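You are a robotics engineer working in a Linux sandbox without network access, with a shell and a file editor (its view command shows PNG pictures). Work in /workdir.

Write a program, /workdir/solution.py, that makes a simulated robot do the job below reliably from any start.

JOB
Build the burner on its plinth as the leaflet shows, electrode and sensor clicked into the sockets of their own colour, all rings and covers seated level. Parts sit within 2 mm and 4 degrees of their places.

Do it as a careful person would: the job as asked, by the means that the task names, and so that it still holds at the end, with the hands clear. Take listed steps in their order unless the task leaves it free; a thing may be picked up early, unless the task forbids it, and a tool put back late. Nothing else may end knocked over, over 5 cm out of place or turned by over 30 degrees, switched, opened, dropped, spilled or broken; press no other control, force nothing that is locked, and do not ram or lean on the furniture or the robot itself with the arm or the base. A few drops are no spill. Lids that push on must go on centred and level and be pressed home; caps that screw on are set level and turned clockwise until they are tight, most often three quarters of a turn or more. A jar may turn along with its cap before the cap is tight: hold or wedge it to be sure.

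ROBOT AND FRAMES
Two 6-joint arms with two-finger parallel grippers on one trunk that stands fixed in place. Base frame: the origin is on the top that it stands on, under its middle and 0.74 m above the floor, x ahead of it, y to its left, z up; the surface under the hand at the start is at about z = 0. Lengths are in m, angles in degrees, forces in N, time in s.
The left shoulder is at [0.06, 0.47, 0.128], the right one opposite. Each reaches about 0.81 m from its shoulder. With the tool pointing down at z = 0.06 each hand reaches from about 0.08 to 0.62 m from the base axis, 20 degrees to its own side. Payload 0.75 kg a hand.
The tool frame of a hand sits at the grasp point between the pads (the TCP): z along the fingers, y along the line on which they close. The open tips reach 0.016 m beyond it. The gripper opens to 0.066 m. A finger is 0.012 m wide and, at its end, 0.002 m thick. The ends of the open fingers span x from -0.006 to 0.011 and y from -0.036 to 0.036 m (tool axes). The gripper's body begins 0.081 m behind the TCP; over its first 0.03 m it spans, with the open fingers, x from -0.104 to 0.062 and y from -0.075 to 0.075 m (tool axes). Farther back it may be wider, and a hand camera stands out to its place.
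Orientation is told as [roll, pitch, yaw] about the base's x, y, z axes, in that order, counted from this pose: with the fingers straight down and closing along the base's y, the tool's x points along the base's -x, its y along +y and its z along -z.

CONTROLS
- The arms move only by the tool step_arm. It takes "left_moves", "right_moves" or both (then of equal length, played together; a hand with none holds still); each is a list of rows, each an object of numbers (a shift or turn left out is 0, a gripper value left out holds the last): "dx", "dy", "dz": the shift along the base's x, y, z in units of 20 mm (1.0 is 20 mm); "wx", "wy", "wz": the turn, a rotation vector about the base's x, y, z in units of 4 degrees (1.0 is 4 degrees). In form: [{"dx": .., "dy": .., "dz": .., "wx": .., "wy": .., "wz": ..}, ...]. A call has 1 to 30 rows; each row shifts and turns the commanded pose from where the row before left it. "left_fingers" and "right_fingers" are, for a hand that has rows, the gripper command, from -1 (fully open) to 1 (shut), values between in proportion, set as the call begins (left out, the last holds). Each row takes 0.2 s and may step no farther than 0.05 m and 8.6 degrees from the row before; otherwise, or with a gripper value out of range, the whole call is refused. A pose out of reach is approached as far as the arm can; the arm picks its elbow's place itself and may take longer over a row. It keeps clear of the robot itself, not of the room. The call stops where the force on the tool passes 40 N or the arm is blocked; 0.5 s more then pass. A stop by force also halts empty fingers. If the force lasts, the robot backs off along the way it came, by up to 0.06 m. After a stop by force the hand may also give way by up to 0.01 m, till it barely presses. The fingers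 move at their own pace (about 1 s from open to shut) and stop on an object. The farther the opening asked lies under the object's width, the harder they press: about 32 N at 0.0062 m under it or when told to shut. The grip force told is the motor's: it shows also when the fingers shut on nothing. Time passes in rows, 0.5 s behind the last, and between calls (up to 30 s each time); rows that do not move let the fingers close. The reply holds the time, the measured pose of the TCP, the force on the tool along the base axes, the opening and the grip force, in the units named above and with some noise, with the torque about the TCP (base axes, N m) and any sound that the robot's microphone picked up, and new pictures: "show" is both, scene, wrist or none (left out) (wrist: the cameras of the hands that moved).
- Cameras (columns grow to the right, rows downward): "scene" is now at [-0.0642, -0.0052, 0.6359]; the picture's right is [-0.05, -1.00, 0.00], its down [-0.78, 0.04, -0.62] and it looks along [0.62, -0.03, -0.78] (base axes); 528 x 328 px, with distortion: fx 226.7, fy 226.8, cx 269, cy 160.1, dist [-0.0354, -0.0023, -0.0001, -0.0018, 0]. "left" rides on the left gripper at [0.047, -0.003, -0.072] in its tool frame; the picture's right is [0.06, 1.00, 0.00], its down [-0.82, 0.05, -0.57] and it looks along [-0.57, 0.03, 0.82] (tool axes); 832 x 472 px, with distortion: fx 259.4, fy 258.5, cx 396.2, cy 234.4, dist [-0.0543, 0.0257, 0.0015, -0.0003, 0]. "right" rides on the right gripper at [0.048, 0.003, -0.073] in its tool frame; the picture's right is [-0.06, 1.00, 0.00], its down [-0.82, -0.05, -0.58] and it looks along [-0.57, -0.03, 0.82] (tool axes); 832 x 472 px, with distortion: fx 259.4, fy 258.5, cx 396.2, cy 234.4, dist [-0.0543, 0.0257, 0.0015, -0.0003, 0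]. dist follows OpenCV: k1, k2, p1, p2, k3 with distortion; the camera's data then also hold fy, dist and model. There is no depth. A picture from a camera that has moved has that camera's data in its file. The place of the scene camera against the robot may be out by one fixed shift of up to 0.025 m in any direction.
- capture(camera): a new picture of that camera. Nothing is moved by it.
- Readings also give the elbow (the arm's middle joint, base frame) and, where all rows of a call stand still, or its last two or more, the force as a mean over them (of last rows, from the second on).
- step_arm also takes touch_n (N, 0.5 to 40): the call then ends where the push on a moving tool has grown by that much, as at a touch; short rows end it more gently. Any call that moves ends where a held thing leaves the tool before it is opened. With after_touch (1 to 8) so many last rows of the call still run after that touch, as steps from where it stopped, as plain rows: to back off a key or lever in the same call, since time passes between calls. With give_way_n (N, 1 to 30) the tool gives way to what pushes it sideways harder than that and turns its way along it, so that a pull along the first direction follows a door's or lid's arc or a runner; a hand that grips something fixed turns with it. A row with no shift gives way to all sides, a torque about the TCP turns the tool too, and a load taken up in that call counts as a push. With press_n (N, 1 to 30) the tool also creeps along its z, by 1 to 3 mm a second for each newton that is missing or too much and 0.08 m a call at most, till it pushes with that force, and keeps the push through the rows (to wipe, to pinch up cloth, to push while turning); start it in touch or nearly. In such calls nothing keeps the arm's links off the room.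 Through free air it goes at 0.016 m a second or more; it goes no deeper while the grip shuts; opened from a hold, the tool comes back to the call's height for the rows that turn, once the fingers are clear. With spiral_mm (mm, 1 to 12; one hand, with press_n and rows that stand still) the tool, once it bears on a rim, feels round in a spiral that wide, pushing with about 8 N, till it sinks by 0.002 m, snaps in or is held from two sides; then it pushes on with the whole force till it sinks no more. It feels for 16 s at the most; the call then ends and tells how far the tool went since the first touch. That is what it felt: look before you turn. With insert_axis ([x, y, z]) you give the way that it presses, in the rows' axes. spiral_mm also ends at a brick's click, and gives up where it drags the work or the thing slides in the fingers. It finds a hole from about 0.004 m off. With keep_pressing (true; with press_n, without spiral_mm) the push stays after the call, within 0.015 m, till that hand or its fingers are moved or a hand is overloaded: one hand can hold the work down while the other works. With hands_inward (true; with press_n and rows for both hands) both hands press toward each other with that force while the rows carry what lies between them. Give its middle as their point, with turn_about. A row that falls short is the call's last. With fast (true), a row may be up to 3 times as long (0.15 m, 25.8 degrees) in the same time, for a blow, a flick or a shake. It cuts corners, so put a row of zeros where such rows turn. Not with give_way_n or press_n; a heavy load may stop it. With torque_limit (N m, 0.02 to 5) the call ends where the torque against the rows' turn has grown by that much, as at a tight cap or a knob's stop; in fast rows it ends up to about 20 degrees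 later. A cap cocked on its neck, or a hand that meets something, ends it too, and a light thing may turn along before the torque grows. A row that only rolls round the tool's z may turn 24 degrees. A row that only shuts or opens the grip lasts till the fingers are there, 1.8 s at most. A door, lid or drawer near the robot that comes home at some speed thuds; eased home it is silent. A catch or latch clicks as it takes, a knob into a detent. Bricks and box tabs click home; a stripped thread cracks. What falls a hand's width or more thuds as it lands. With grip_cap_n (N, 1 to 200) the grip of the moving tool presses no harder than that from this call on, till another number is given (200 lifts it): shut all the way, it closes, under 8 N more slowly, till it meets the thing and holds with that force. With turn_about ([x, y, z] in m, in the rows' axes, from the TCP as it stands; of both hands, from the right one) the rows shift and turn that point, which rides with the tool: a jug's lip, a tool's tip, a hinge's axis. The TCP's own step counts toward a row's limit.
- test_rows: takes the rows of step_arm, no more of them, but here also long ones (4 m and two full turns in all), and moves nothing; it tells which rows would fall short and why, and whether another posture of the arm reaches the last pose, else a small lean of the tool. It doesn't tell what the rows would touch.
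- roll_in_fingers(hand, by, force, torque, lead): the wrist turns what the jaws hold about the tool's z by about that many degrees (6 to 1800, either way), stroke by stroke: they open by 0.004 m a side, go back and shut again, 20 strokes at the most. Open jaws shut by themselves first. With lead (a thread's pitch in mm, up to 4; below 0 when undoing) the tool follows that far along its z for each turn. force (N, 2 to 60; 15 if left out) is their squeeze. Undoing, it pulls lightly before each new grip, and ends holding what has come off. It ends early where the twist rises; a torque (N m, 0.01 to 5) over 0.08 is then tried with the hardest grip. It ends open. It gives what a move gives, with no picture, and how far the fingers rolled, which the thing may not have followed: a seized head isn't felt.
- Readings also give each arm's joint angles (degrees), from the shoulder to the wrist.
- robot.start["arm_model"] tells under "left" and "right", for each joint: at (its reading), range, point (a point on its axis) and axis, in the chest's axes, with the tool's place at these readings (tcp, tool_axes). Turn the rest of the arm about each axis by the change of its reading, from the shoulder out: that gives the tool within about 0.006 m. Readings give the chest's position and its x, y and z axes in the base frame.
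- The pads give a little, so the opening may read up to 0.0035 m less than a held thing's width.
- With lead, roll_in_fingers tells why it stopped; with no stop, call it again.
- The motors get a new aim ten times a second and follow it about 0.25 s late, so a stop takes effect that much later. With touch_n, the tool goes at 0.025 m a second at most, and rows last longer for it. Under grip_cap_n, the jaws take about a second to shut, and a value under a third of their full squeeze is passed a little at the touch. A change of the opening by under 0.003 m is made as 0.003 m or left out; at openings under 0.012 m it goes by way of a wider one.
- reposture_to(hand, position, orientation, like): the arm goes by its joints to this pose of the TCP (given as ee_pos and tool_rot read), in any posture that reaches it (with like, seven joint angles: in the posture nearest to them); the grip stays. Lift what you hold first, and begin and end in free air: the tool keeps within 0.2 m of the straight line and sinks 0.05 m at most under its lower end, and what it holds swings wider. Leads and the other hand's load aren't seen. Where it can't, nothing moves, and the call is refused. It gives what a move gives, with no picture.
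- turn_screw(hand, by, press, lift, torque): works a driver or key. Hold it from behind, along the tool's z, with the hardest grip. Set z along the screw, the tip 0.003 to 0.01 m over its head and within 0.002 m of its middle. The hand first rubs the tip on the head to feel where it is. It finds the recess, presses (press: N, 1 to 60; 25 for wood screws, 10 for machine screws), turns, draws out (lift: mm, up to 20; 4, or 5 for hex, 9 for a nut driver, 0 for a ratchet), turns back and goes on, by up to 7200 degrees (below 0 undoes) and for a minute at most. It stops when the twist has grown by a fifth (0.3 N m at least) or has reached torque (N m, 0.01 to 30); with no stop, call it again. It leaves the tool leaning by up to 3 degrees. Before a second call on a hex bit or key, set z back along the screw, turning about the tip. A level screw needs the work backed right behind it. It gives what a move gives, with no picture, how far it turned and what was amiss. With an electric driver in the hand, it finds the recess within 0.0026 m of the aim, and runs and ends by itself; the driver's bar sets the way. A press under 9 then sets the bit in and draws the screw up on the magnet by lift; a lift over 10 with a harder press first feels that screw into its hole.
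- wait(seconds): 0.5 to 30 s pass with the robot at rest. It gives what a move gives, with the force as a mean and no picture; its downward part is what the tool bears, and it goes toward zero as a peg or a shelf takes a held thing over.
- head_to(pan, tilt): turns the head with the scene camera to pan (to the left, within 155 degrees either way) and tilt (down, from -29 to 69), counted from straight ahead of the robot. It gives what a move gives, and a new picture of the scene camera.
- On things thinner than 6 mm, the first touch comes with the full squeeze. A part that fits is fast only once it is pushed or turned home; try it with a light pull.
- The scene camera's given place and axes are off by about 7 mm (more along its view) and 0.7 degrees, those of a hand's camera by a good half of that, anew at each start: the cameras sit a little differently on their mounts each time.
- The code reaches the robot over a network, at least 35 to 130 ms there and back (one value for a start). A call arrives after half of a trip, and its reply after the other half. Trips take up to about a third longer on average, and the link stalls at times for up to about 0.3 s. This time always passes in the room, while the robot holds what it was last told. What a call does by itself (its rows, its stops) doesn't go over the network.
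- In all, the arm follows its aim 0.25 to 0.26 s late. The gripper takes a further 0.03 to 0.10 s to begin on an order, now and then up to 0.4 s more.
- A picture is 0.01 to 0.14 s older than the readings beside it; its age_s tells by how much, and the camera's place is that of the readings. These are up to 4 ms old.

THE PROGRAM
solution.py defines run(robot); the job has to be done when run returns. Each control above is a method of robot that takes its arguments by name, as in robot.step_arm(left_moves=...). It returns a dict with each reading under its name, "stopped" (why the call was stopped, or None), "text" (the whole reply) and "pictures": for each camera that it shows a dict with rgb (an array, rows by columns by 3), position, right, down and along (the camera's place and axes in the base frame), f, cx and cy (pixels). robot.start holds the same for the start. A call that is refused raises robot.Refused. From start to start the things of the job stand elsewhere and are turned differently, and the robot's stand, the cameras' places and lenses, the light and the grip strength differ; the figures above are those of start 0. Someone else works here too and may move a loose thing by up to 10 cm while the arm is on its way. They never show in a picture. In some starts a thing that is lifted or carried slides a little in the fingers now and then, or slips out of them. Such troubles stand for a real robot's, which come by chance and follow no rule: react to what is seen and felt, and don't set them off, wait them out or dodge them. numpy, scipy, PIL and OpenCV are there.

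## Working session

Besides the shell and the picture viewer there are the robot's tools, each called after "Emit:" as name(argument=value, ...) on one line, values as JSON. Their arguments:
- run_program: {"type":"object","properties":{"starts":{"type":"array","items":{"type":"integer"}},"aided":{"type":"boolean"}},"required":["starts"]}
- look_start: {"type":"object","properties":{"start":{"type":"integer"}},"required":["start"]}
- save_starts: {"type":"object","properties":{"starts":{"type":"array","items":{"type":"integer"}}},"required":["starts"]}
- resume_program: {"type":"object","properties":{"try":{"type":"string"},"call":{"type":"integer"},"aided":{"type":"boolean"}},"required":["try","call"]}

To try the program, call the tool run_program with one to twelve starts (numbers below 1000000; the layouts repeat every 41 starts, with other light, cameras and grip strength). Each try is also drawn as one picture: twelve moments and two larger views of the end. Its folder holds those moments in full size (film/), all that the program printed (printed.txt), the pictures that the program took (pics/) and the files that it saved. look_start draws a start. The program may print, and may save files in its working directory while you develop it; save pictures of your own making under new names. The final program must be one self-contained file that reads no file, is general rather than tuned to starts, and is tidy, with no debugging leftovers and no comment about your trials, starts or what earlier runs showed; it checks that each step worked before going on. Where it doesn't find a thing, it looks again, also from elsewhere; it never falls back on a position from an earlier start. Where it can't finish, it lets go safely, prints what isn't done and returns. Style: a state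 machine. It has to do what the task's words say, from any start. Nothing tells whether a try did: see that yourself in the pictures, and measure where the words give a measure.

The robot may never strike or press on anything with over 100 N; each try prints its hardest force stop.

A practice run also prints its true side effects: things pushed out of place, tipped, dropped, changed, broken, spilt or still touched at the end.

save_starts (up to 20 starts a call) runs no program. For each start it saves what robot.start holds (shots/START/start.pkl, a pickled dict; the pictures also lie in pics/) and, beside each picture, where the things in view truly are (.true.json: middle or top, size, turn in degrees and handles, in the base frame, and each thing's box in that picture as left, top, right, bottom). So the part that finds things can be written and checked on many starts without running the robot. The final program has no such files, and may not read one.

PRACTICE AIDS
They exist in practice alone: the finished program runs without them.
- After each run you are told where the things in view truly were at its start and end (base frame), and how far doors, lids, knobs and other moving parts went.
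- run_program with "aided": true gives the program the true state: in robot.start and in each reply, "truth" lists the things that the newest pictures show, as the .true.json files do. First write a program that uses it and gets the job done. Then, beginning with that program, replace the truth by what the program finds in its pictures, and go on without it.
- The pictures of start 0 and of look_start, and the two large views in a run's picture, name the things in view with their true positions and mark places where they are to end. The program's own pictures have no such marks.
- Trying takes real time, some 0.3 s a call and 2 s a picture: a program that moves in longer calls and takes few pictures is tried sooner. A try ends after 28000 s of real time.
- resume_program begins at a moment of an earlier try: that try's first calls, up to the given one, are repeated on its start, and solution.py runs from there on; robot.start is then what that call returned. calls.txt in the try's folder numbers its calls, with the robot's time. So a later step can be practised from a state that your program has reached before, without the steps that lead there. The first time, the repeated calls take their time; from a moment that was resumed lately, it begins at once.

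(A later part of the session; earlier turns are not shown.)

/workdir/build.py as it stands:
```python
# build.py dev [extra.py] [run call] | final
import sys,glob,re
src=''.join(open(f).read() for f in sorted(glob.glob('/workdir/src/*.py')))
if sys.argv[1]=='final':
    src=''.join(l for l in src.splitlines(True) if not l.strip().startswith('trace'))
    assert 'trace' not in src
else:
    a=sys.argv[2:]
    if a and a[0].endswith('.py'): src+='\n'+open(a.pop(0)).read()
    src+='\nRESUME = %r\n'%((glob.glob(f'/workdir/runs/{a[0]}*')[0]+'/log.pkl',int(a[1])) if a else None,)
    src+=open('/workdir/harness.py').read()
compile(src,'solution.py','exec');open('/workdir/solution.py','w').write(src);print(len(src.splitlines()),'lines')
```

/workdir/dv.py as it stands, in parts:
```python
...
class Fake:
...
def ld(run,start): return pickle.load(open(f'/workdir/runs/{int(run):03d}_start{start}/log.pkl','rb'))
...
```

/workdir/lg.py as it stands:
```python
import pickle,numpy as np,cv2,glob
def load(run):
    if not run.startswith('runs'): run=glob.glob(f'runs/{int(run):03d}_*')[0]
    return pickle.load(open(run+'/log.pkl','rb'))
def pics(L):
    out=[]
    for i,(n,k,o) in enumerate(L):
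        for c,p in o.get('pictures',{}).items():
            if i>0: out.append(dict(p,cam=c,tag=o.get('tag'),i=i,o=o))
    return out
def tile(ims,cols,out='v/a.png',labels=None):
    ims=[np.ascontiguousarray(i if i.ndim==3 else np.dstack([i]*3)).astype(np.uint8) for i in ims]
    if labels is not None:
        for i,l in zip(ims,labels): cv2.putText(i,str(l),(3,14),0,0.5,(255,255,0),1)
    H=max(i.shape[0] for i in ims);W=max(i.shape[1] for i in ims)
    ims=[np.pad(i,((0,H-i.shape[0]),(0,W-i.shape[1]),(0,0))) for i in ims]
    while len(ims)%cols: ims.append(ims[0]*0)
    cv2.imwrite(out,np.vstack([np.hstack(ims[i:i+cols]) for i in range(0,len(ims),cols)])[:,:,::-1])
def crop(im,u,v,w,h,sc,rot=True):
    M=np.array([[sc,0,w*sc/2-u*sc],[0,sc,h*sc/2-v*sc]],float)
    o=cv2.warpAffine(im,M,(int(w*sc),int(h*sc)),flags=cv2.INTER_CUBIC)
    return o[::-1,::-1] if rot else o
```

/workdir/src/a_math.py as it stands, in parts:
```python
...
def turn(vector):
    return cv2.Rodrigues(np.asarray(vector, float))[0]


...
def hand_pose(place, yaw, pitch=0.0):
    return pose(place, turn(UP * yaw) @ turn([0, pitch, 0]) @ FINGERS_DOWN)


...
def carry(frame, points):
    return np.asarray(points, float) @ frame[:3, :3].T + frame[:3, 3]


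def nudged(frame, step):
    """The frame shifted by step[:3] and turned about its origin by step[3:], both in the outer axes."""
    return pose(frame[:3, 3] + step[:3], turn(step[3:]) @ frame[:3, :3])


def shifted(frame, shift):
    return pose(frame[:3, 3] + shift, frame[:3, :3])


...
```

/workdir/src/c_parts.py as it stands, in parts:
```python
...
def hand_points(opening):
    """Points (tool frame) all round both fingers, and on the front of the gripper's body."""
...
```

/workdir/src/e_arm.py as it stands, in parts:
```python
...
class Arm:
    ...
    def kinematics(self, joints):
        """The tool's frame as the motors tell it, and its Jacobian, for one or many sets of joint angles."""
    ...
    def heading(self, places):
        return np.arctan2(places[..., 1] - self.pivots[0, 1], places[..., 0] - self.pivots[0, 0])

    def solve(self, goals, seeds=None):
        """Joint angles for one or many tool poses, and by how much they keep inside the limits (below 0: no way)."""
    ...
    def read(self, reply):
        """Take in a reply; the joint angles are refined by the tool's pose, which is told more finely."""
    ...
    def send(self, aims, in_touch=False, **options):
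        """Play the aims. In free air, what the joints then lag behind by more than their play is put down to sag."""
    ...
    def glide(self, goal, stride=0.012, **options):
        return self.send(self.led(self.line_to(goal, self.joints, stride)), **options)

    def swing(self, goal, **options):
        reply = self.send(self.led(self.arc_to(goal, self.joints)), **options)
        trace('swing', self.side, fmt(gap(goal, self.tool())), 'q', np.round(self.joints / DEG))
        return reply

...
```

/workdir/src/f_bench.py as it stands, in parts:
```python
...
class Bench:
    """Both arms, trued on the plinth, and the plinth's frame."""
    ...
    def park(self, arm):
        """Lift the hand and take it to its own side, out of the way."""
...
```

```bash
cd /workdir && cat > t11.py <<'E'
from dv import *
R=[];
for st in (0,34,14,6):
    L=ld(16,st);arm=Arm(Fake(L),'right')
    for g,q,t in pickle.load(open(f'runs/016_start{st}/trunk.pkl','rb')):
        R.append((g,q,"robot's body" in t,'fall short' in t))
print(len(R),sum(r[2] for r in R),sum(r[3] for r in R));print(t[:300])
print(arm.pivots,arm.model_tool[:3,3])
y=np.array([r[2] for r in R]);G=np.array([r[0] for r in R])
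def score(d):
    o=np.argsort(d);e=[(y[o[:k]]==0).sum()+(y[o[k:]]==1).sum() for k in range(len(d))];k=np.argmin(e);return min(e),round(d[o[k]],3),round(d[y].max(),3),round(d[~y].min(),3)
f,body=hand_points(.066)
db=np.array([np.hypot(*carry(g,body)[:,:2].T).min() for g in G]);print('body',score(db))
for back in (0,.05,.1,.15,.2,.25):
    w=G[:,:3,3]-back*G[:,:3,2];d=np.hypot(*w[:,:2].T);
    seg=np.min([np.hypot(*(w[:,:2]+(arm.pivots[0,:2]-w[:,:2])*s).T) for s in np.linspace(0,.5,20)],0)
    print(back,score(d),score(seg))
from scipy.optimize import differential_evolution
def model(p):
    pts=np.array([[p[0],0,p[1]],[p[2],0,p[3]]]);W=pts@G[:,:3,:3].transpose(0,2,1)+G[:,None,:3,3];d=np.hypot(W[...,0]-p[6],W[...,1])
    return np.minimum(d[:,0]-p[4],d[:,1]-p[5])
r=differential_evolution(lambda p:np.log1p(np.exp(np.where(y,1,-1)*model(p)/.003)).sum(),[(-.1,.1),(-.3,0),(-.1,.1),(-.3,0),(0,.2),(0,.2),(-.08,.05)],seed=1,maxiter=150)
print(np.round(r.x/MM),r.fun,score(model(r.x)))
E
python3 t11.py
```

```text
209 96 129
every row is in reach
[[ 0.06 -0.47  0.08]
 [ 0.06 -0.47  0.13]
 [ 0.07 -0.46  0.43]
 [ 0.22 -0.35  0.51]
 [ 0.29 -0.3   0.55]
 [ 0.29 -0.3   0.45]] [ 0.29 -0.3   0.35]
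body (np.int64(70), np.float64(0.065), np.float64(0.136), np.float64(0.012))
0 (np.int64(79), np.float64(0.176), np.float64(0.257), np.float64(0.113)) (np.int64(68), np.float64(0.146), np.float64(0.235), np.float64(0.105))
0.05 (np.int64(62), np.float64(0.194), np.float64(0.237), np.float64(0.116)) (np.int64(56), np.float64(0.148), np.float64(0.217), np.float64(0.096))
0.1 (np.int64(47), np.float64(0.184), np.float64(0.218), np.float64(0.108)) (np.int64(43), np.float64(0.15), np.float64(0.204), np.float64(0.08))
0.15 (np.int64(42), np.float64(0.166), np.float64(0.201), np.float64(0.095)) (np.int64(38), np.float64(0.161), np.float64(0.2), np.float64(0.063))
0.2 (np.int64(34), np.float64(0.172), np.float64(0.213), np.float64(0.075)) (np.int64(27), np.float64(0.167), np.float64(0.213), np.float64(0.045))
0.25 (np.int64(32), np.float64(0.178), np.float64(0.229), np.float64(0.045)) (np.int64(28), np.float64(0.17), np.float64(0.229), np.float64(0.025))
[-100. -147.   12. -161.  115.  200.  -33.] 239.3168935841387 (np.int64(33), np.float64(-0.002), np.float64(0.035), np.float64(-0.071))
```

```bash
cd /workdir && cat > t12.py <<'E'
from dv import *
run,st,side,a,b=int(sys.argv[1]),int(sys.argv[2]),sys.argv[3],int(sys.argv[4]),int(sys.argv[5])
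L=ld(run,st);arm=Arm(Fake(L),side);arm.read(L[a][2]);q=arm.joints;lag=np.zeros(6)
for i in range(a+1,b+1):
    n,k,o=L[i]
    if n!='step_arm' or side+'_moves' not in k: continue
    J=arm.kinematics(q)[1];d=np.zeros(6)
    for r in k[side+'_moves']: d+=np.array([r.get(x,0)*s for x,s in zip(('dx','dy','dz','wx','wy','wz'),[.02]*3+[4*DEG]*3)])
    arm.read(o);J=arm.kinematics((q+arm.joints)/2)[1];dc=np.linalg.solve(J,d);dq=arm.joints-q;q=arm.joints;lag+=dc-dq
    tau=-arm.kinematics(q)[1].T@np.r_[arm.force,o[side+'_ft_torque']]
    print(i,len(k[side+'_moves']),'|'.join('%5.2f %5.2f %5.2f %5.2f'%(dc[j]/DEG,dq[j]/DEG,lag[j]/DEG,tau[j]/Arm.STIFFNESS[j]/DEG) for j in (0,1,2,4)))
E
python3 t12.py 16 34 right 110 131; python3 t12.py 16 6 right 124 144
```

```text
111 2 -0.07  0.04 -0.11  0.05| 1.08  1.21 -0.12  1.12| 4.32  3.09  1.23  0.81|-5.04 -4.11 -0.93  0.31
112 1 -0.04 -0.04 -0.11  0.36|-2.09 -0.02 -2.20  0.52| 1.32  1.23  1.32  1.76|-1.96 -2.09 -0.80  2.43
113 1 -0.00  0.01 -0.12  0.12| 0.00 -0.05 -2.15  0.25|-0.00  0.06  1.26  1.41| 0.00 -0.04 -0.76  2.03
114 1 -0.04  0.00 -0.17 -0.03|-0.53 -0.17 -2.51  0.31|-0.24  0.01  1.01  1.85| 0.17 -0.19 -0.40  2.77
115 1  0.00  0.00 -0.17 -0.24|-0.30 -0.40 -2.41  0.16| 0.03  0.00  1.03  1.79| 0.28 -0.03 -0.10  3.01
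116 1  0.00  0.00 -0.17 -0.00| 1.11 -0.04 -1.26 -0.13|-0.03  0.10  0.90 -0.06| 0.39  0.62 -0.34  0.18
117 1  0.00 -0.01 -0.15  0.00|-0.04 -0.01 -1.29  0.11| 0.10  0.01  0.99  0.39|-0.46  0.01 -0.80  0.48
118 1 -0.01  0.01 -0.17  0.01|-0.01 -0.01 -1.29  0.57| 0.01  0.07  0.93  1.34|-0.45 -0.69 -0.57  1.66
119 1  0.00  0.00 -0.17 -0.00|-0.01 -0.01 -1.29  0.59| 0.07  0.02  0.98  1.12| 0.23  0.01 -0.34  1.42
120 1  0.00  0.01 -0.17  0.13|-0.01 -0.00 -1.30  0.42| 0.02  0.02  0.98  1.02| 0.16  0.00 -0.18  1.34
121 1  0.01 -0.01 -0.16  0.03|-0.00  0.04 -1.34  0.28| 0.02 -0.02  1.02  0.76| 0.15  0.00 -0.04  1.23
122 1  0.00 -0.03 -0.13 -0.23| 0.00 -0.03 -1.31  0.53|-0.00  0.07  0.95  1.09| 0.00 -0.02 -0.01  1.56
123 1 -0.03  0.03 -0.19  0.02| 0.01 -0.01 -1.29 -0.02| 0.05 -0.00  1.00  0.41| 0.08  0.30 -0.23  0.90
124 1  0.03 -0.02 -0.15  0.12|-0.01 -0.00 -1.30  0.21|-0.01  0.05  0.95  0.73|-0.29 -0.05 -0.47  0.91
125 1 -0.02  0.01 -0.17 -0.04|-0.00 -0.00 -1.30  0.47| 0.05  0.01  0.99  0.98|-0.25 -0.28 -0.45  1.10
126 1  0.00  0.00 -0.17  0.07|-0.00 -0.01 -1.29  0.27| 0.01  0.01  0.98  0.88| 0.12  0.01 -0.33  1.26
127 1  0.00 -0.00 -0.16  0.26|-0.01  0.00 -1.30  0.02| 0.01  0.01  0.98  0.19| 0.01  0.00 -0.32  0.35
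128 1 -0.01  0.00 -0.17 -0.09| 0.00 -0.03 -1.28  0.72| 0.02  0.12  0.88  1.35|-0.00 -0.12 -0.21  1.55
129 1  0.00  0.01 -0.18 -0.00|-0.02  0.04 -1.34 -0.27| 0.11  0.09  0.90 -0.20|-0.11 -0.02 -0.30 -0.07
130 1  0.01 -0.02 -0.14  0.18| 0.04 -0.05 -1.25  0.46| 0.09  0.06  0.93  0.89|-0.32 -0.15 -0.46  0.97
131 12  0.00  0.15 -0.29 -0.18|-0.00 -0.17 -1.08  3.31| 0.00  2.76 -1.83  1.23| 0.00 -4.30  3.84 -0.67
125 3  0.10  0.00  0.10  0.14| 1.00  1.15 -0.15  1.11| 0.80  0.62  0.18  0.74|-1.14 -0.80 -0.35  0.21
126 1  0.00  0.00  0.10 -0.11| 0.00  0.09 -0.24  0.58|-0.00 -0.02  0.19  0.20| 0.00  0.00 -0.35 -0.21
127 1 -0.55 -0.38 -0.06  0.03|-2.37 -0.00 -2.61 -0.83|-0.07  0.05  0.08 -0.02|-0.31 -0.30 -0.36  0.48
128 1  0.15 -0.10  0.19 -0.14|-0.39 -0.04 -2.96 -1.12| 0.07 -0.01  0.16  0.11| 0.14 -0.18 -0.04  1.22
129 1 -0.10  0.02  0.07  0.03| 1.22 -0.02 -1.72 -0.16|-0.04 -0.00  0.12  0.44| 0.10  0.05  0.01  0.95
130 1  0.02 -0.02  0.10 -0.13|-0.02 -0.02 -1.72 -0.21|-0.00  0.02  0.09  0.07|-0.15  0.02 -0.16  0.29
131 1 -0.02 -0.02  0.11  0.05|-0.02  0.01 -1.75  0.24| 0.02  0.02  0.10  1.05| 0.02 -0.04 -0.10  1.33
132 1 -0.01 -0.01  0.10 -0.15| 0.01 -0.02 -1.72  0.32| 0.02  0.12 -0.01  1.29|-0.05 -0.19  0.05  1.67
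133 1 -0.01  0.01  0.08 -0.12|-1.39 -0.11 -3.01 -0.88| 0.16 -0.00  0.16  0.34| 0.10  0.24 -0.09  1.40
134 1  0.02 -0.01  0.11 -0.17| 1.22 -0.11 -1.68  0.74|-0.03  0.08  0.04  1.67|-0.31 -0.46  0.06  1.95
135 1  0.00 -0.01  0.12  0.07| 0.00  0.00 -1.68  0.42|-0.00 -0.01  0.05  1.50| 0.00 -0.00  0.06  1.92
136 1 -0.03 -0.00  0.10  0.05|-0.11 -0.02 -1.77  0.33| 0.08  0.06  0.07  1.51| 0.25 -0.03  0.33  2.14
137 1 -0.01  0.02  0.07 -0.10|-0.02  0.03 -1.82 -0.46| 0.06 -0.02  0.14  0.12| 0.22  0.69 -0.14  0.74
138 1  0.03 -0.00  0.10 -0.15| 0.02 -0.01 -1.79 -0.29|-0.02 -0.01  0.13  0.19|-0.47 -0.00 -0.61  0.39
139 1 -0.01  0.03  0.06  0.04|-0.01 -0.04 -1.75 -0.13|-0.01  0.01  0.12  0.41|-0.48 -0.71 -0.38  0.62
140 1  0.04  0.01  0.10  0.00|-0.04  0.00 -1.80 -0.60| 0.01 -0.03  0.16 -0.33| 0.32  0.10 -0.16  0.10
141 1  0.01  0.00  0.10  0.08| 0.00 -0.01 -1.79 -0.54|-0.03 -0.00  0.13 -0.26| 0.20  0.01  0.03  0.14
142 1  0.00  0.01  0.10  0.07|-0.01 -0.02 -1.77 -0.27|-0.00  0.02  0.11  0.54| 0.22 -0.01  0.27  1.22
143 1 -0.00 -0.02  0.12  0.12|-0.02  0.04 -1.83 -1.02| 0.02 -0.02  0.15 -1.12| 0.24  0.93 -0.42 -0.85
144 2  0.00 -0.09  0.21 -0.01|-0.00 -0.08 -1.75 -1.48|-0.00  3.57 -3.42 -1.78| 0.00 -6.61  6.18 -1.47
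```

```bash
cd /workdir && cat > ex11.py <<'E'
def run(robot):
    b=Bench(robot)
    for a in b.arms: b.park(a)
    arm=b.arms[1];p=np.array([.32,-.03,.11]);h=arm.heading(p);goal=hand_pose(p,h,-12*DEG)
    arm.swing(shifted(goal,UP*.05));arm.glide(goal);q0=arm.solve(goal)[0];arm.sag=np.zeros(6);R=[]
    def go(tag,aims):
        arm.send(aims,in_touch=True);R.append((tag,np.array(aims[-1]),arm.joints,arm.reading))
    up=arm.solve(shifted(goal,UP*.025))[0];rng=np.random.default_rng(0)
    go('x',[q0])
    for j in (1,2,4):
        for s in list(range(1,11))+list(range(9,-11,-1))+list(range(-9,1)):
            q=q0.copy();q[j]+=s*DEG*(.3 if j==1 else .15);go(('stair',j),[q])
    for n in (2,5,12):
        for k in range(6):
            t=arm.solve(shifted(goal,np.r_[rng.uniform(-1,1,2),rng.uniform(-1,1)]*MM*(k>1)))[0]
            go('up',[(q0+up)/2,up]);go(('down',n),[up+(t-up)*(i+1)/n for i in range(n)])
    for k in range(8):
        t=arm.solve(shifted(goal,np.r_[rng.uniform(-1,1,2),rng.uniform(-1,1)]*MM*(k>1)))[0];A=np.array([.5,2.5,1.2,.7,.9,.7])*DEG
        go('shake',[t+A*f for f in (1,-.85,.7,-.55,.42,-.3,.2,-.1,0)])
    for k in range(10):
        t=arm.solve(shifted(goal,np.r_[rng.uniform(-1,1,2),rng.uniform(-1,1)]*MM*(k>1)))[0];A=np.array([.6,-3.5,-2,.8,1.5,.8])*DEG
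        go('hook',[t+A*f for f in (1,1,.6,.25,0)])
    pickle.dump((R,h),open('fr.pkl','wb'))
E
python3 build.py dev ex11.py
```

```text
1418 lines
```

Emit:
run_program(starts=[34,6,14])

```text
start 34: the program ran to its end; ended at 198 s after 179 calls; force stops 0; side effects: none; picture: runs/017_start34/film.png
truly, at the start (base frame, m): burner plinth middle [0.3, -0.02, 0.023], turned -90.0 degrees; mixing tube middle [0.152, 0.089, 0.017], turned -50.0 degrees; spoked burner head middle [0.41, 0.2, 0.023], turned -50.0 degrees; brass flame ring middle [0.351, 0.407, 0.018], turned 146.0 degrees; black cover ring middle [0.38, -0.277, 0.019], turned -32.0 degrees; small brass crown middle [0.464, -0.467, 0.01], turned -81.0 degrees; small black cover middle [0.152, -0.268, 0.008], turned 161.0 degrees; spark electrode middle [0.435, -0.385, 0.036], turned -90.0 degrees; flame sensor middle [0.375, -0.385, 0.036], turned -90.0 degrees; burner parts board middle [0.34, -0.3, 0.012], turned -90.0 degrees; burner ring board middle [0.34, 0.26, 0.006], turned -90.0 degrees; burner leaflet middle [0.613, -0.035, 0.133], turned -89.0 degrees
truly, at the end (base frame, m): burner plinth middle [0.3, -0.02, 0.023], turned -90.0 degrees; mixing tube middle [0.152, 0.089, 0.017], turned -50.0 degrees; spoked burner head middle [0.41, 0.2, 0.023], turned -50.0 degrees; brass flame ring middle [0.351, 0.407, 0.018], turned 146.0 degrees; black cover ring middle [0.38, -0.277, 0.019], turned -32.0 degrees; small brass crown middle [0.464, -0.467, 0.01], turned -81.0 degrees; small black cover middle [0.152, -0.268, 0.008], turned 161.0 degrees; spark electrode middle [0.435, -0.385, 0.036], turned -90.0 degrees; flame sensor middle [0.375, -0.385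, 0.036], turned -90.0 degrees; burner leaflet middle [0.613, -0.035, 0.133], turned -89.0 degrees; burner parts board middle [0.34, -0.3, 0.012], turned -90.0 degrees; burner ring board middle [0.34, 0.26, 0.006], turned -90.0 degrees

start 6: the program ran to its end; ended at 188 s after 179 calls; force stops 0; side effects: none; picture: runs/017_start6/film.png
truly, at the start (base frame, m): burner plinth middle [0.303, -0.061, 0.023], turned -91.0 degrees; mixing tube middle [0.212, 0.082, 0.029], turned -157.0 degrees; spoked burner head middle [0.41, 0.15, 0.023], turned -50.0 degrees; brass flame ring middle [0.324, 0.361, 0.018], turned -21.0 degrees; black cover ring middle [0.344, -0.333, 0.019], turned 94.0 degrees; small brass crown middle [0.397, -0.506, 0.016], turned -146.0 degrees; small black cover middle [0.169, -0.291, 0.01], turned -62.0 degrees; flame sensor middle [0.373, -0.428, 0.036], turned -90.0 degrees; burner ring board middle [0.34, 0.21, 0.006], turned -90.0 degrees; burner parts board middle [0.338, -0.344, 0.012], turned -90.0 degrees
truly, at the end (base frame, m): burner plinth middle [0.303, -0.061, 0.023], turned -91.0 degrees; mixing tube middle [0.212, 0.082, 0.029], turned -157.0 degrees; spoked burner head middle [0.41, 0.15, 0.023], turned -50.0 degrees; brass flame ring middle [0.324, 0.361, 0.018], turned -21.0 degrees; black cover ring middle [0.344, -0.333, 0.019], turned 94.0 degrees; small brass crown middle [0.397, -0.506, 0.016], turned -146.0 degrees; small black cover middle [0.169, -0.291, 0.01], turned -62.0 degrees; flame sensor middle [0.373, -0.428, 0.036], turned -90.0 degrees; burner ring board middle [0.34, 0.21, 0.006], turned -90.0 degrees; burner leaflet middle [0.617, -0.116, 0.133], turned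 -88.0 degrees; burner parts board middle [0.338, -0.344, 0.012], turned -90.0 degrees

start 14: the program ran to its end; ended at 189 s after 179 calls; force stops 0; side effects: none; picture: runs/017_start14/film.png
truly, at the start (base frame, m): burner plinth middle [0.3, -0.12, 0.023], turned -90.0 degrees; mixing tube middle [0.147, -0.18, 0.017], turned -159.0 degrees; spoked burner head middle [0.351, 0.097, 0.023], turned -158.0 degrees; brass flame ring middle [0.285, 0.32, 0.018], turned 127.0 degrees; black cover ring middle [0.382, -0.337, 0.019], turned -2.0 degrees; small brass crown middle [0.208, -0.49, 0.022], turned -57.0 degrees; small black cover middle [0.198, -0.337, 0.02], turned 24.0 degrees; spark electrode middle [0.435, -0.485, 0.036], turned -90.0 degrees; flame sensor middle [0.375, -0.485, 0.036], turned -90.0 degrees; burner parts board middle [0.34, -0.4, 0.012], turned -90.0 degrees; burner leaflet middle [0.616, -0.138, 0.133], turned -89.0 degrees; burner ring board middle [0.31, 0.166, 0.006], turned -94.0 degrees
truly, at the end (base frame, m): burner plinth middle [0.3, -0.12, 0.023], turned -90.0 degrees; mixing tube middle [0.147, -0.18, 0.017], turned -159.0 degrees; spoked burner head middle [0.351, 0.097, 0.023], turned -158.0 degrees; brass flame ring middle [0.285, 0.32, 0.018], turned 127.0 degrees; black cover ring middle [0.382, -0.337, 0.019], turned -2.0 degrees; small brass crown middle [0.208, -0.49, 0.022], turned -57.0 degrees; small black cover middle [0.198, -0.337, 0.02], turned 24.0 degrees; spark electrode middle [0.435, -0.485, 0.036], turned -90.0 degrees; flame sensor middle [0.375, -0.485, 0.036], turned -90.0 degrees; burner ring board middle [0.31, 0.166, 0.006], turned -94.0 degrees; burner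 leaflet middle [0.616, -0.138, 0.133], turned -89.0 degrees; burner parts board middle [0.34, -0.4, 0.012], turned -90.0 degrees
```

```bash
cd /workdir && cat > t13.py <<'E'
from dv import *
np.set_printoptions(linewidth=220)
for st in (34,6,14):
    R,h=pickle.load(open(f'runs/017_start{st}/fr.pkl','rb'));arm=Arm(Fake(ld(17,st)),'right');print('start',st)
    for j in (1,2,4):
        q0=R[0][1][j];print(' j',j,' '.join('%.2f'%((r[2][j]-q0)/DEG) for r in R if r[0]==('stair',j)))
    Rz=turn(-UP*h)
    for tag in (('down',2),('down',5),('down',12),'shake','hook'):
        S=[r for r in R if r[0]==tag];E=np.array([Rz@(r[3][:3,3]-arm.kinematics(r[1])[0][:3,3])/MM for r in S]);Q=np.array([(r[2]-r[1])/DEG for r in S])
        print(' ',tag,'rad',np.round(E[:,0],1),'tan sd %.2f'%E[1:,1].std(),'z',np.round(E[:,2],1),'q',Q[1:].mean(0)[[1,2,4]],Q[1:].std(0)[[1,2,4]])
E
python3 t13.py
```

```text
start 34
 j 1 0.64 0.65 0.66 0.88 1.22 1.39 1.67 2.06 2.37 2.51 2.58 2.59 2.60 2.59 2.59 2.60 2.54 2.51 2.18 1.85 1.75 1.24 1.06 0.75 0.55 0.13 -0.20 -0.50 -1.10 -1.13 -1.16 -1.19 -1.19 -1.23 -1.23 -1.24 -1.23 -0.99 -0.49 -0.39
 j 2 0.32 0.75 0.83 0.85 0.84 0.86 1.18 1.40 1.57 1.70 1.74 1.72 1.45 1.43 1.38 1.06 0.91 0.84 0.65 0.40 0.38 0.08 0.02 -0.06 -0.17 -0.33 -0.68 -0.69 -0.84 -0.86 -0.88 -0.89 -0.95 -0.74 -0.68 -0.58 -0.56 -0.48 -0.23 0.14
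 j 4 0.34 0.39 0.39 0.87 0.86 0.90 0.99 1.03 1.32 1.57 1.67 1.81 1.79 1.71 1.30 1.28 1.24 0.69 0.73 0.72 0.33 0.32 0.32 -0.10 -0.16 -0.16 -0.57 -0.57 -0.90 -1.00 -1.00 -0.99 -0.96 -0.99 -0.99 -0.59 -0.59 -0.55 -0.14 -0.09
  ('down', 2) rad [-0.9 -1.5 -2.  -1.8 -1.5 -1.4] tan sd 0.57 z [-2.4 -2.1 -1.7  0.3 -2.7 -1.1] q [ 0.22 -0.18  0.7 ] [0.12 0.05 0.04]
  ('down', 5) rad [-1.4 -1.2 -1.6 -1.5 -1.1 -1.6] tan sd 0.17 z [-1.6 -0.9 -2.3 -0.  -0.2 -0.3] q [ 0.17 -0.21  0.67] [0.09 0.06 0.04]
  ('down', 12) rad [-2.3 -1.1 -1.7 -1.5 -1.7 -2. ] tan sd 0.66 z [-1.8 -0.7 -1.6 -1.3 -0.9 -0.9] q [ 0.09 -0.    0.46] [0.06 0.1  0.07]
  shake rad [-3.4 -2.9 -2.6 -3.1 -2.3 -4.2 -2.8 -2.9] tan sd 0.60 z [-9.5 -7.9 -7.4 -8.8 -8.8 -7.6 -7.9 -7.4] q [0.6  0.42 0.22] [0.12 0.11 0.11]
  hook rad [-1.  -1.4 -1.9 -0.9 -0.7 -1.4 -0.7 -0.7 -0.9 -0.8] tan sd 0.65 z [2.5 2.8 3.1 3.  2.7 2.4 1.7 2.5 2.5 2.7] q [-0.26 -0.1   0.47] [0.09 0.15 0.14]
start 6
 j 1 0.44 0.43 0.44 0.82 0.96 1.40 1.84 1.88 2.12 2.42 2.46 2.46 2.47 2.51 2.50 2.49 2.44 2.42 2.24 2.04 1.67 1.43 1.08 0.63 0.60 0.43 0.07 -0.41 -0.79 -1.07 -1.10 -1.13 -1.17 -1.17 -1.17 -1.19 -1.19 -1.13 -0.76 -0.45
 j 2 0.67 0.91 1.00 0.99 1.05 1.57 1.70 1.75 2.07 2.03 2.07 2.07 2.05 2.03 1.75 1.60 1.52 1.42 1.32 1.09 1.02 0.79 0.34 0.29 0.28 -0.12 -0.56 -0.62 -0.63 -0.63 -0.63 -0.64 -0.32 -0.34 -0.33 -0.15 0.28 0.28 0.50 0.51
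 j 4 0.12 0.09 0.11 0.43 0.48 0.48 0.92 0.93 1.11 1.63 1.63 1.27 1.27 1.26 1.26 0.79 0.79 0.80 0.61 0.60 0.09 0.09 -0.21 -0.21 -0.22 -0.76 -0.77 -1.04 -1.10 -1.10 -1.10 -1.14 -1.14 -1.20 -1.20 -0.73 -0.70 -0.40 -0.41 -0.41
  ('down', 2) rad [-1.7 -2.5 -1.8 -1.5 -3.  -2.8] tan sd 0.65 z [-2.9 -4.  -2.4 -0.8 -5.9 -3.1] q [0.09 0.4  0.12] [0.11 0.14 0.09]
  ('down', 5) rad [-2.5 -1.7 -2.  -2.2 -0.9 -2.3] tan sd 0.24 z [-3.9 -1.9 -3.4 -1.3 -0.5 -1.7] q [-0.01  0.3   0.14] [0.09 0.14 0.07]
  ('down', 12) rad [-1.9 -2.4 -1.5 -2.1 -2.9 -2.5] tan sd 0.66 z [-2.8 -3.2 -1.3 -2.5 -3.6 -1.8] q [-0.08  0.57 -0.1 ] [0.07 0.17 0.09]
  shake rad [-5.1 -3.9 -4.5 -3.2 -4.2 -4.8 -4.8 -5.5] tan sd 0.90 z [-10.2  -9.8  -9.   -9.1  -9.4  -9.9  -8.2  -9.5] q [ 0.45  0.92 -0.04] [0.12 0.16 0.12]
  hook rad [-1.1 -0.9 -0.9 -1.1 -1.9 -2.4 -1.8 -1.6 -2.1 -1.7] tan sd 0.43 z [1.4 1.2 1.4 2.5 3.5 0.7 3.6 2.7 2.4 2.8] q [-0.41  0.2   0.24] [0.12 0.2  0.21]
start 14
 j 1 0.76 0.79 0.78 1.08 1.15 1.68 1.91 2.01 2.39 2.55 2.90 2.90 2.89 2.90 2.85 2.82 2.80 2.68 2.27 1.96 1.90 1.56 1.21 0.57 0.50 0.14 -0.13 -0.27 -0.68 -0.81 -0.83 -0.87 -0.90 -0.90 -0.89 -0.89 -0.88 -0.79 -0.67 -0.11
 j 2 0.31 0.34 0.74 0.76 0.95 1.17 1.36 1.45 1.93 1.98 1.96 1.91 1.85 1.61 1.59 1.45 1.30 1.25 1.13 0.64 0.40 0.37 0.38 0.24 -0.25 -0.46 -0.47 -0.50 -0.73 -1.17 -1.26 -1.25 -0.76 -0.67 -0.65 -0.55 -0.22 -0.18 -0.12 0.00
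 j 4 0.26 0.28 0.28 0.44 0.51 0.79 0.79 1.51 1.54 1.59 1.59 1.59 1.58 1.08 1.02 1.02 1.02 1.01 0.40 0.40 0.40 -0.09 -0.10 -0.11 -0.11 -0.59 -0.58 -0.59 -1.10 -1.10 -1.10 -1.16 -1.16 -1.19 -0.50 -0.47 -0.47 -0.50 -0.50 0.08
  ('down', 2) rad [-1.5 -0.5 -2.  -2.1 -1.3 -1.2] tan sd 0.44 z [-3.  -1.5 -2.4 -1.3 -2.9 -1.7] q [ 0.29 -0.19  0.66] [0.12 0.15 0.07]
  ('down', 5) rad [-1.4 -2.4 -1.8 -2.  -1.5 -1.1] tan sd 0.20 z [-2.8 -3.6 -3.1 -1.3 -1.7 -0. ] q [ 0.22 -0.08  0.59] [0.08 0.14 0.08]
  ('down', 12) rad [-1.3 -0.8 -1.5 -1.3 -2.3 -1.2] tan sd 0.33 z [-2.4 -1.1 -2.6 -2.2 -2.4 -0.1] q [ 0.18 -0.03  0.44] [0.07 0.12 0.08]
  shake rad [-3.8 -4.1 -3.7 -3.2 -4.6 -4.4 -5.  -3.8] tan sd 0.52 z [ -7.9 -10.5  -8.6 -10.6  -9.2  -7.8  -9.7  -9. ] q [0.55 0.76 0.09] [0.14 0.15 0.1 ]
  hook rad [-2.1 -1.7 -2.2 -2.2 -2.1 -3.  -1.  -1.5 -2.  -2.8] tan sd 0.84 z [1.9 1.  2.2 2.6 2.4 1.8 2.  2.2 2.7 2.3] q [-0.39  0.19  0.37] [0.13 0.19 0.11]
```

```bash
cd /workdir && cat > t14.py <<'E'
from dv import *
for run,st,a,b in ((15,0,105,108),(15,0,152,155),(15,34,97,100),(15,34,136,139),(16,0,122,124),(16,34,133,135),(16,14,123,125)):
    L=ld(run,st);side='right';arm=Arm(Fake(L),side);arm.read(L[a][2]);C=arm.reading;X=[];Y=[];cmd=arm.joints
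    for i in range(a,b+1):
        n,k,o=L[i]
        if i>a:
            for r in k[side+'_moves']: C=nudged(C,np.array([r.get(x,0)*s for x,s in zip(('dx','dy','dz','wx','wy','wz'),[.02]*3+[4*DEG]*3)]))
        arm.read(o);cmd=arm.solve(C,arm.joints)[0];X.append(cmd-arm.joints);Y.append(-arm.kinematics(arm.joints)[1].T@np.r_[arm.force,o[side+'_ft_torque']])
    X,Y=np.array(X),np.array(Y);print(run,st,'K',[round(np.polyfit(X[:,j],Y[:,j],1)[0]) for j in range(6)],'range',np.ptp(X,axis=0)/DEG)
L=ld(16,34);print([(i,l) for i in range(128,137) for l in L[i][2]['text'].split('\n') if 'heard' in l])
E
python3 t14.py
```

```text
15 0 K [-24, 195, 402, 28, 115, 26] range [0.06 3.78 1.48 0.48 1.35 0.26]
15 0 K [277, 192, 691, -34, 101, -11] range [0.19 3.72 0.79 0.36 1.62 0.49]
15 34 K [61, 174, 598, -6, 153, -5] range [0.11 5.63 1.16 0.28 1.48 0.28]
15 34 K [8, 185, 515, 30, 153, -7] range [0.26 2.93 0.79 0.49 0.9  0.51]
16 0 K [511, 290, 361, -79, -44, -9] range [0.12 3.32 1.81 0.23 1.52 0.72]
16 34 K [-6, 343, 359, 1, -98, 5] range [0.13 2.74 2.01 0.39 1.25 0.33]
16 14 K [-8, 216, 247, -7, 10, 23] range [0.16 3.57 1.78 0.13 1.28 0.25]
[(133, 'heard: snap')]
```

```bash
cd /workdir && ls && wc -l src/*.py && cat build.py && cat harness.py
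```

```text
an1.py
an2.py
an3.py
an4.py
an5.py
an6.py
an7.py
an8.py
an9.py
armx.py
ba.py
base.py
build.py
c_parts_old.py
cal
cal35.pkl
dv.py
ex1.py
ex10.py
ex11.py
ex2.py
ex3.py
ex4.py
ex5.py
ex6.py
ex7.py
ex8.py
ex9.py
fing.pkl
g_c.py
g_f.py
g_f2.py
g_p.py
g_pl.py
g_pl2.py
geo.py
harness.py
kin.py
lg.py
mont.py
o1.txt
o2.txt
pics
pl.pkl
pl2.pkl
plot.py
runs
sh.py
shots
solution.py
src
start0
survey.py
t1.py
t10.py
t11.py
t12.py
t13.py
t14.py
t2.py
t3.py
t4.py
t5.py
t6.py
t7.py
t8.py
t9.py
tile.py
v
   88 src/a_math.py
   91 src/b_shape.py
   58 src/c_parts.py
  246 src/d_view.py
  223 src/e_arm.py
  141 src/f_bench.py
   80 src/g_part.py
  122 src/h_table.py
   84 src/i_plan.py
  211 src/j_job.py
 1344 total
# build.py dev [extra.py] [run call] | final
import sys,glob,re
src=''.join(open(f).read() for f in sorted(glob.glob('/workdir/src/*.py')))
if sys.argv[1]=='final':
    src=''.join(l for l in src.splitlines(True) if not l.strip().startswith('trace'))
    assert 'trace' not in src
else:
    a=sys.argv[2:]
    if a and a[0].endswith('.py'): src+='\n'+open(a.pop(0)).read()
    src+='\nRESUME = %r\n'%((glob.glob(f'/workdir/runs/{a[0]}*')[0]+'/log.pkl',int(a[1])) if a else None,)
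    src+=open('/workdir/harness.py').read()
compile(src,'solution.py','exec');open('/workdir/solution.py','w').write(src);print(len(src.splitlines()),'lines')


# ================================================================ development harness
import os, pickle, time, traceback, glob
np.set_printoptions(precision=3, suppress=True, linewidth=200)
LOG = []
NOTES = None
def fmt(g): return str(np.round(g[:3] / MM, 1)) + str(np.round(g[3:] / DEG, 2))
def trace(*a):
    clock = next((o['clock'] for _, _, o in LOG[::-1] if 'clock' in o), 0)
    print(len(LOG) - 1, clock, *a, file=NOTES, flush=True)
def trace_view(v): v.call = len(LOG) - 1; VIEWS.append(v)
def trace_tint(s, t): s.tint = np.round(t, 2)
def trace_search(*a): pass
VIEWS = []
def trace_(*a): pass
DRAWN = []
def trace_draw(views, shape, frame, at=None):
    for v in views:
        if not hasattr(v, 'call'): continue
        pts = v.pixels(carry(frame, v.outline(shape, frame)[0]))
        centre = carry(frame, UP * shape.height / 2 if at is None else at)
        size = 0.03 if at is not None else max(shape.radius * 1.25, shape.height * 0.7)
        DRAWN.append((v.call, v.arm.side, np.float32(pts), v.pixels(centre), size * 259 / np.linalg.norm(centre - v.frame[:3, 3])))
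class Recorder:
    def __init__(s, robot, past=()):
        s.robot = robot; s.past = list(past)
        s.start = s.past.pop(0)[2] if s.past else robot.start
        s.Refused = robot.Refused if robot else RuntimeError
        LOG.append(('start', {}, s.start))
    def __getattr__(s, name):
        def call(**k):
            if s.past:
                n, k0, o = s.past.pop(0)
                assert n == name, ('replay differs', len(LOG), n, name)
            elif s.robot is None: raise KeyboardInterrupt
            else: o = getattr(s.robot, name)(**k); o['wall'] = time.time()
            LOG.append((name, k, o))
            return o
        return call
real_run = run
def run(robot):
    global NOTES
    NOTES = open('notes.txt', 'w')
    past = pickle.load(open(RESUME[0], 'rb'))[:RESUME[1] + 1] if RESUME else ()
    try: real_run(Recorder(robot, past))
    except Exception: trace(traceback.format_exc()); print(traceback.format_exc()[-600:])
    finally: pickle.dump(LOG, open('log.pkl', 'wb')); pickle.dump(DRAWN, open('drawn.pkl', 'wb'))
```

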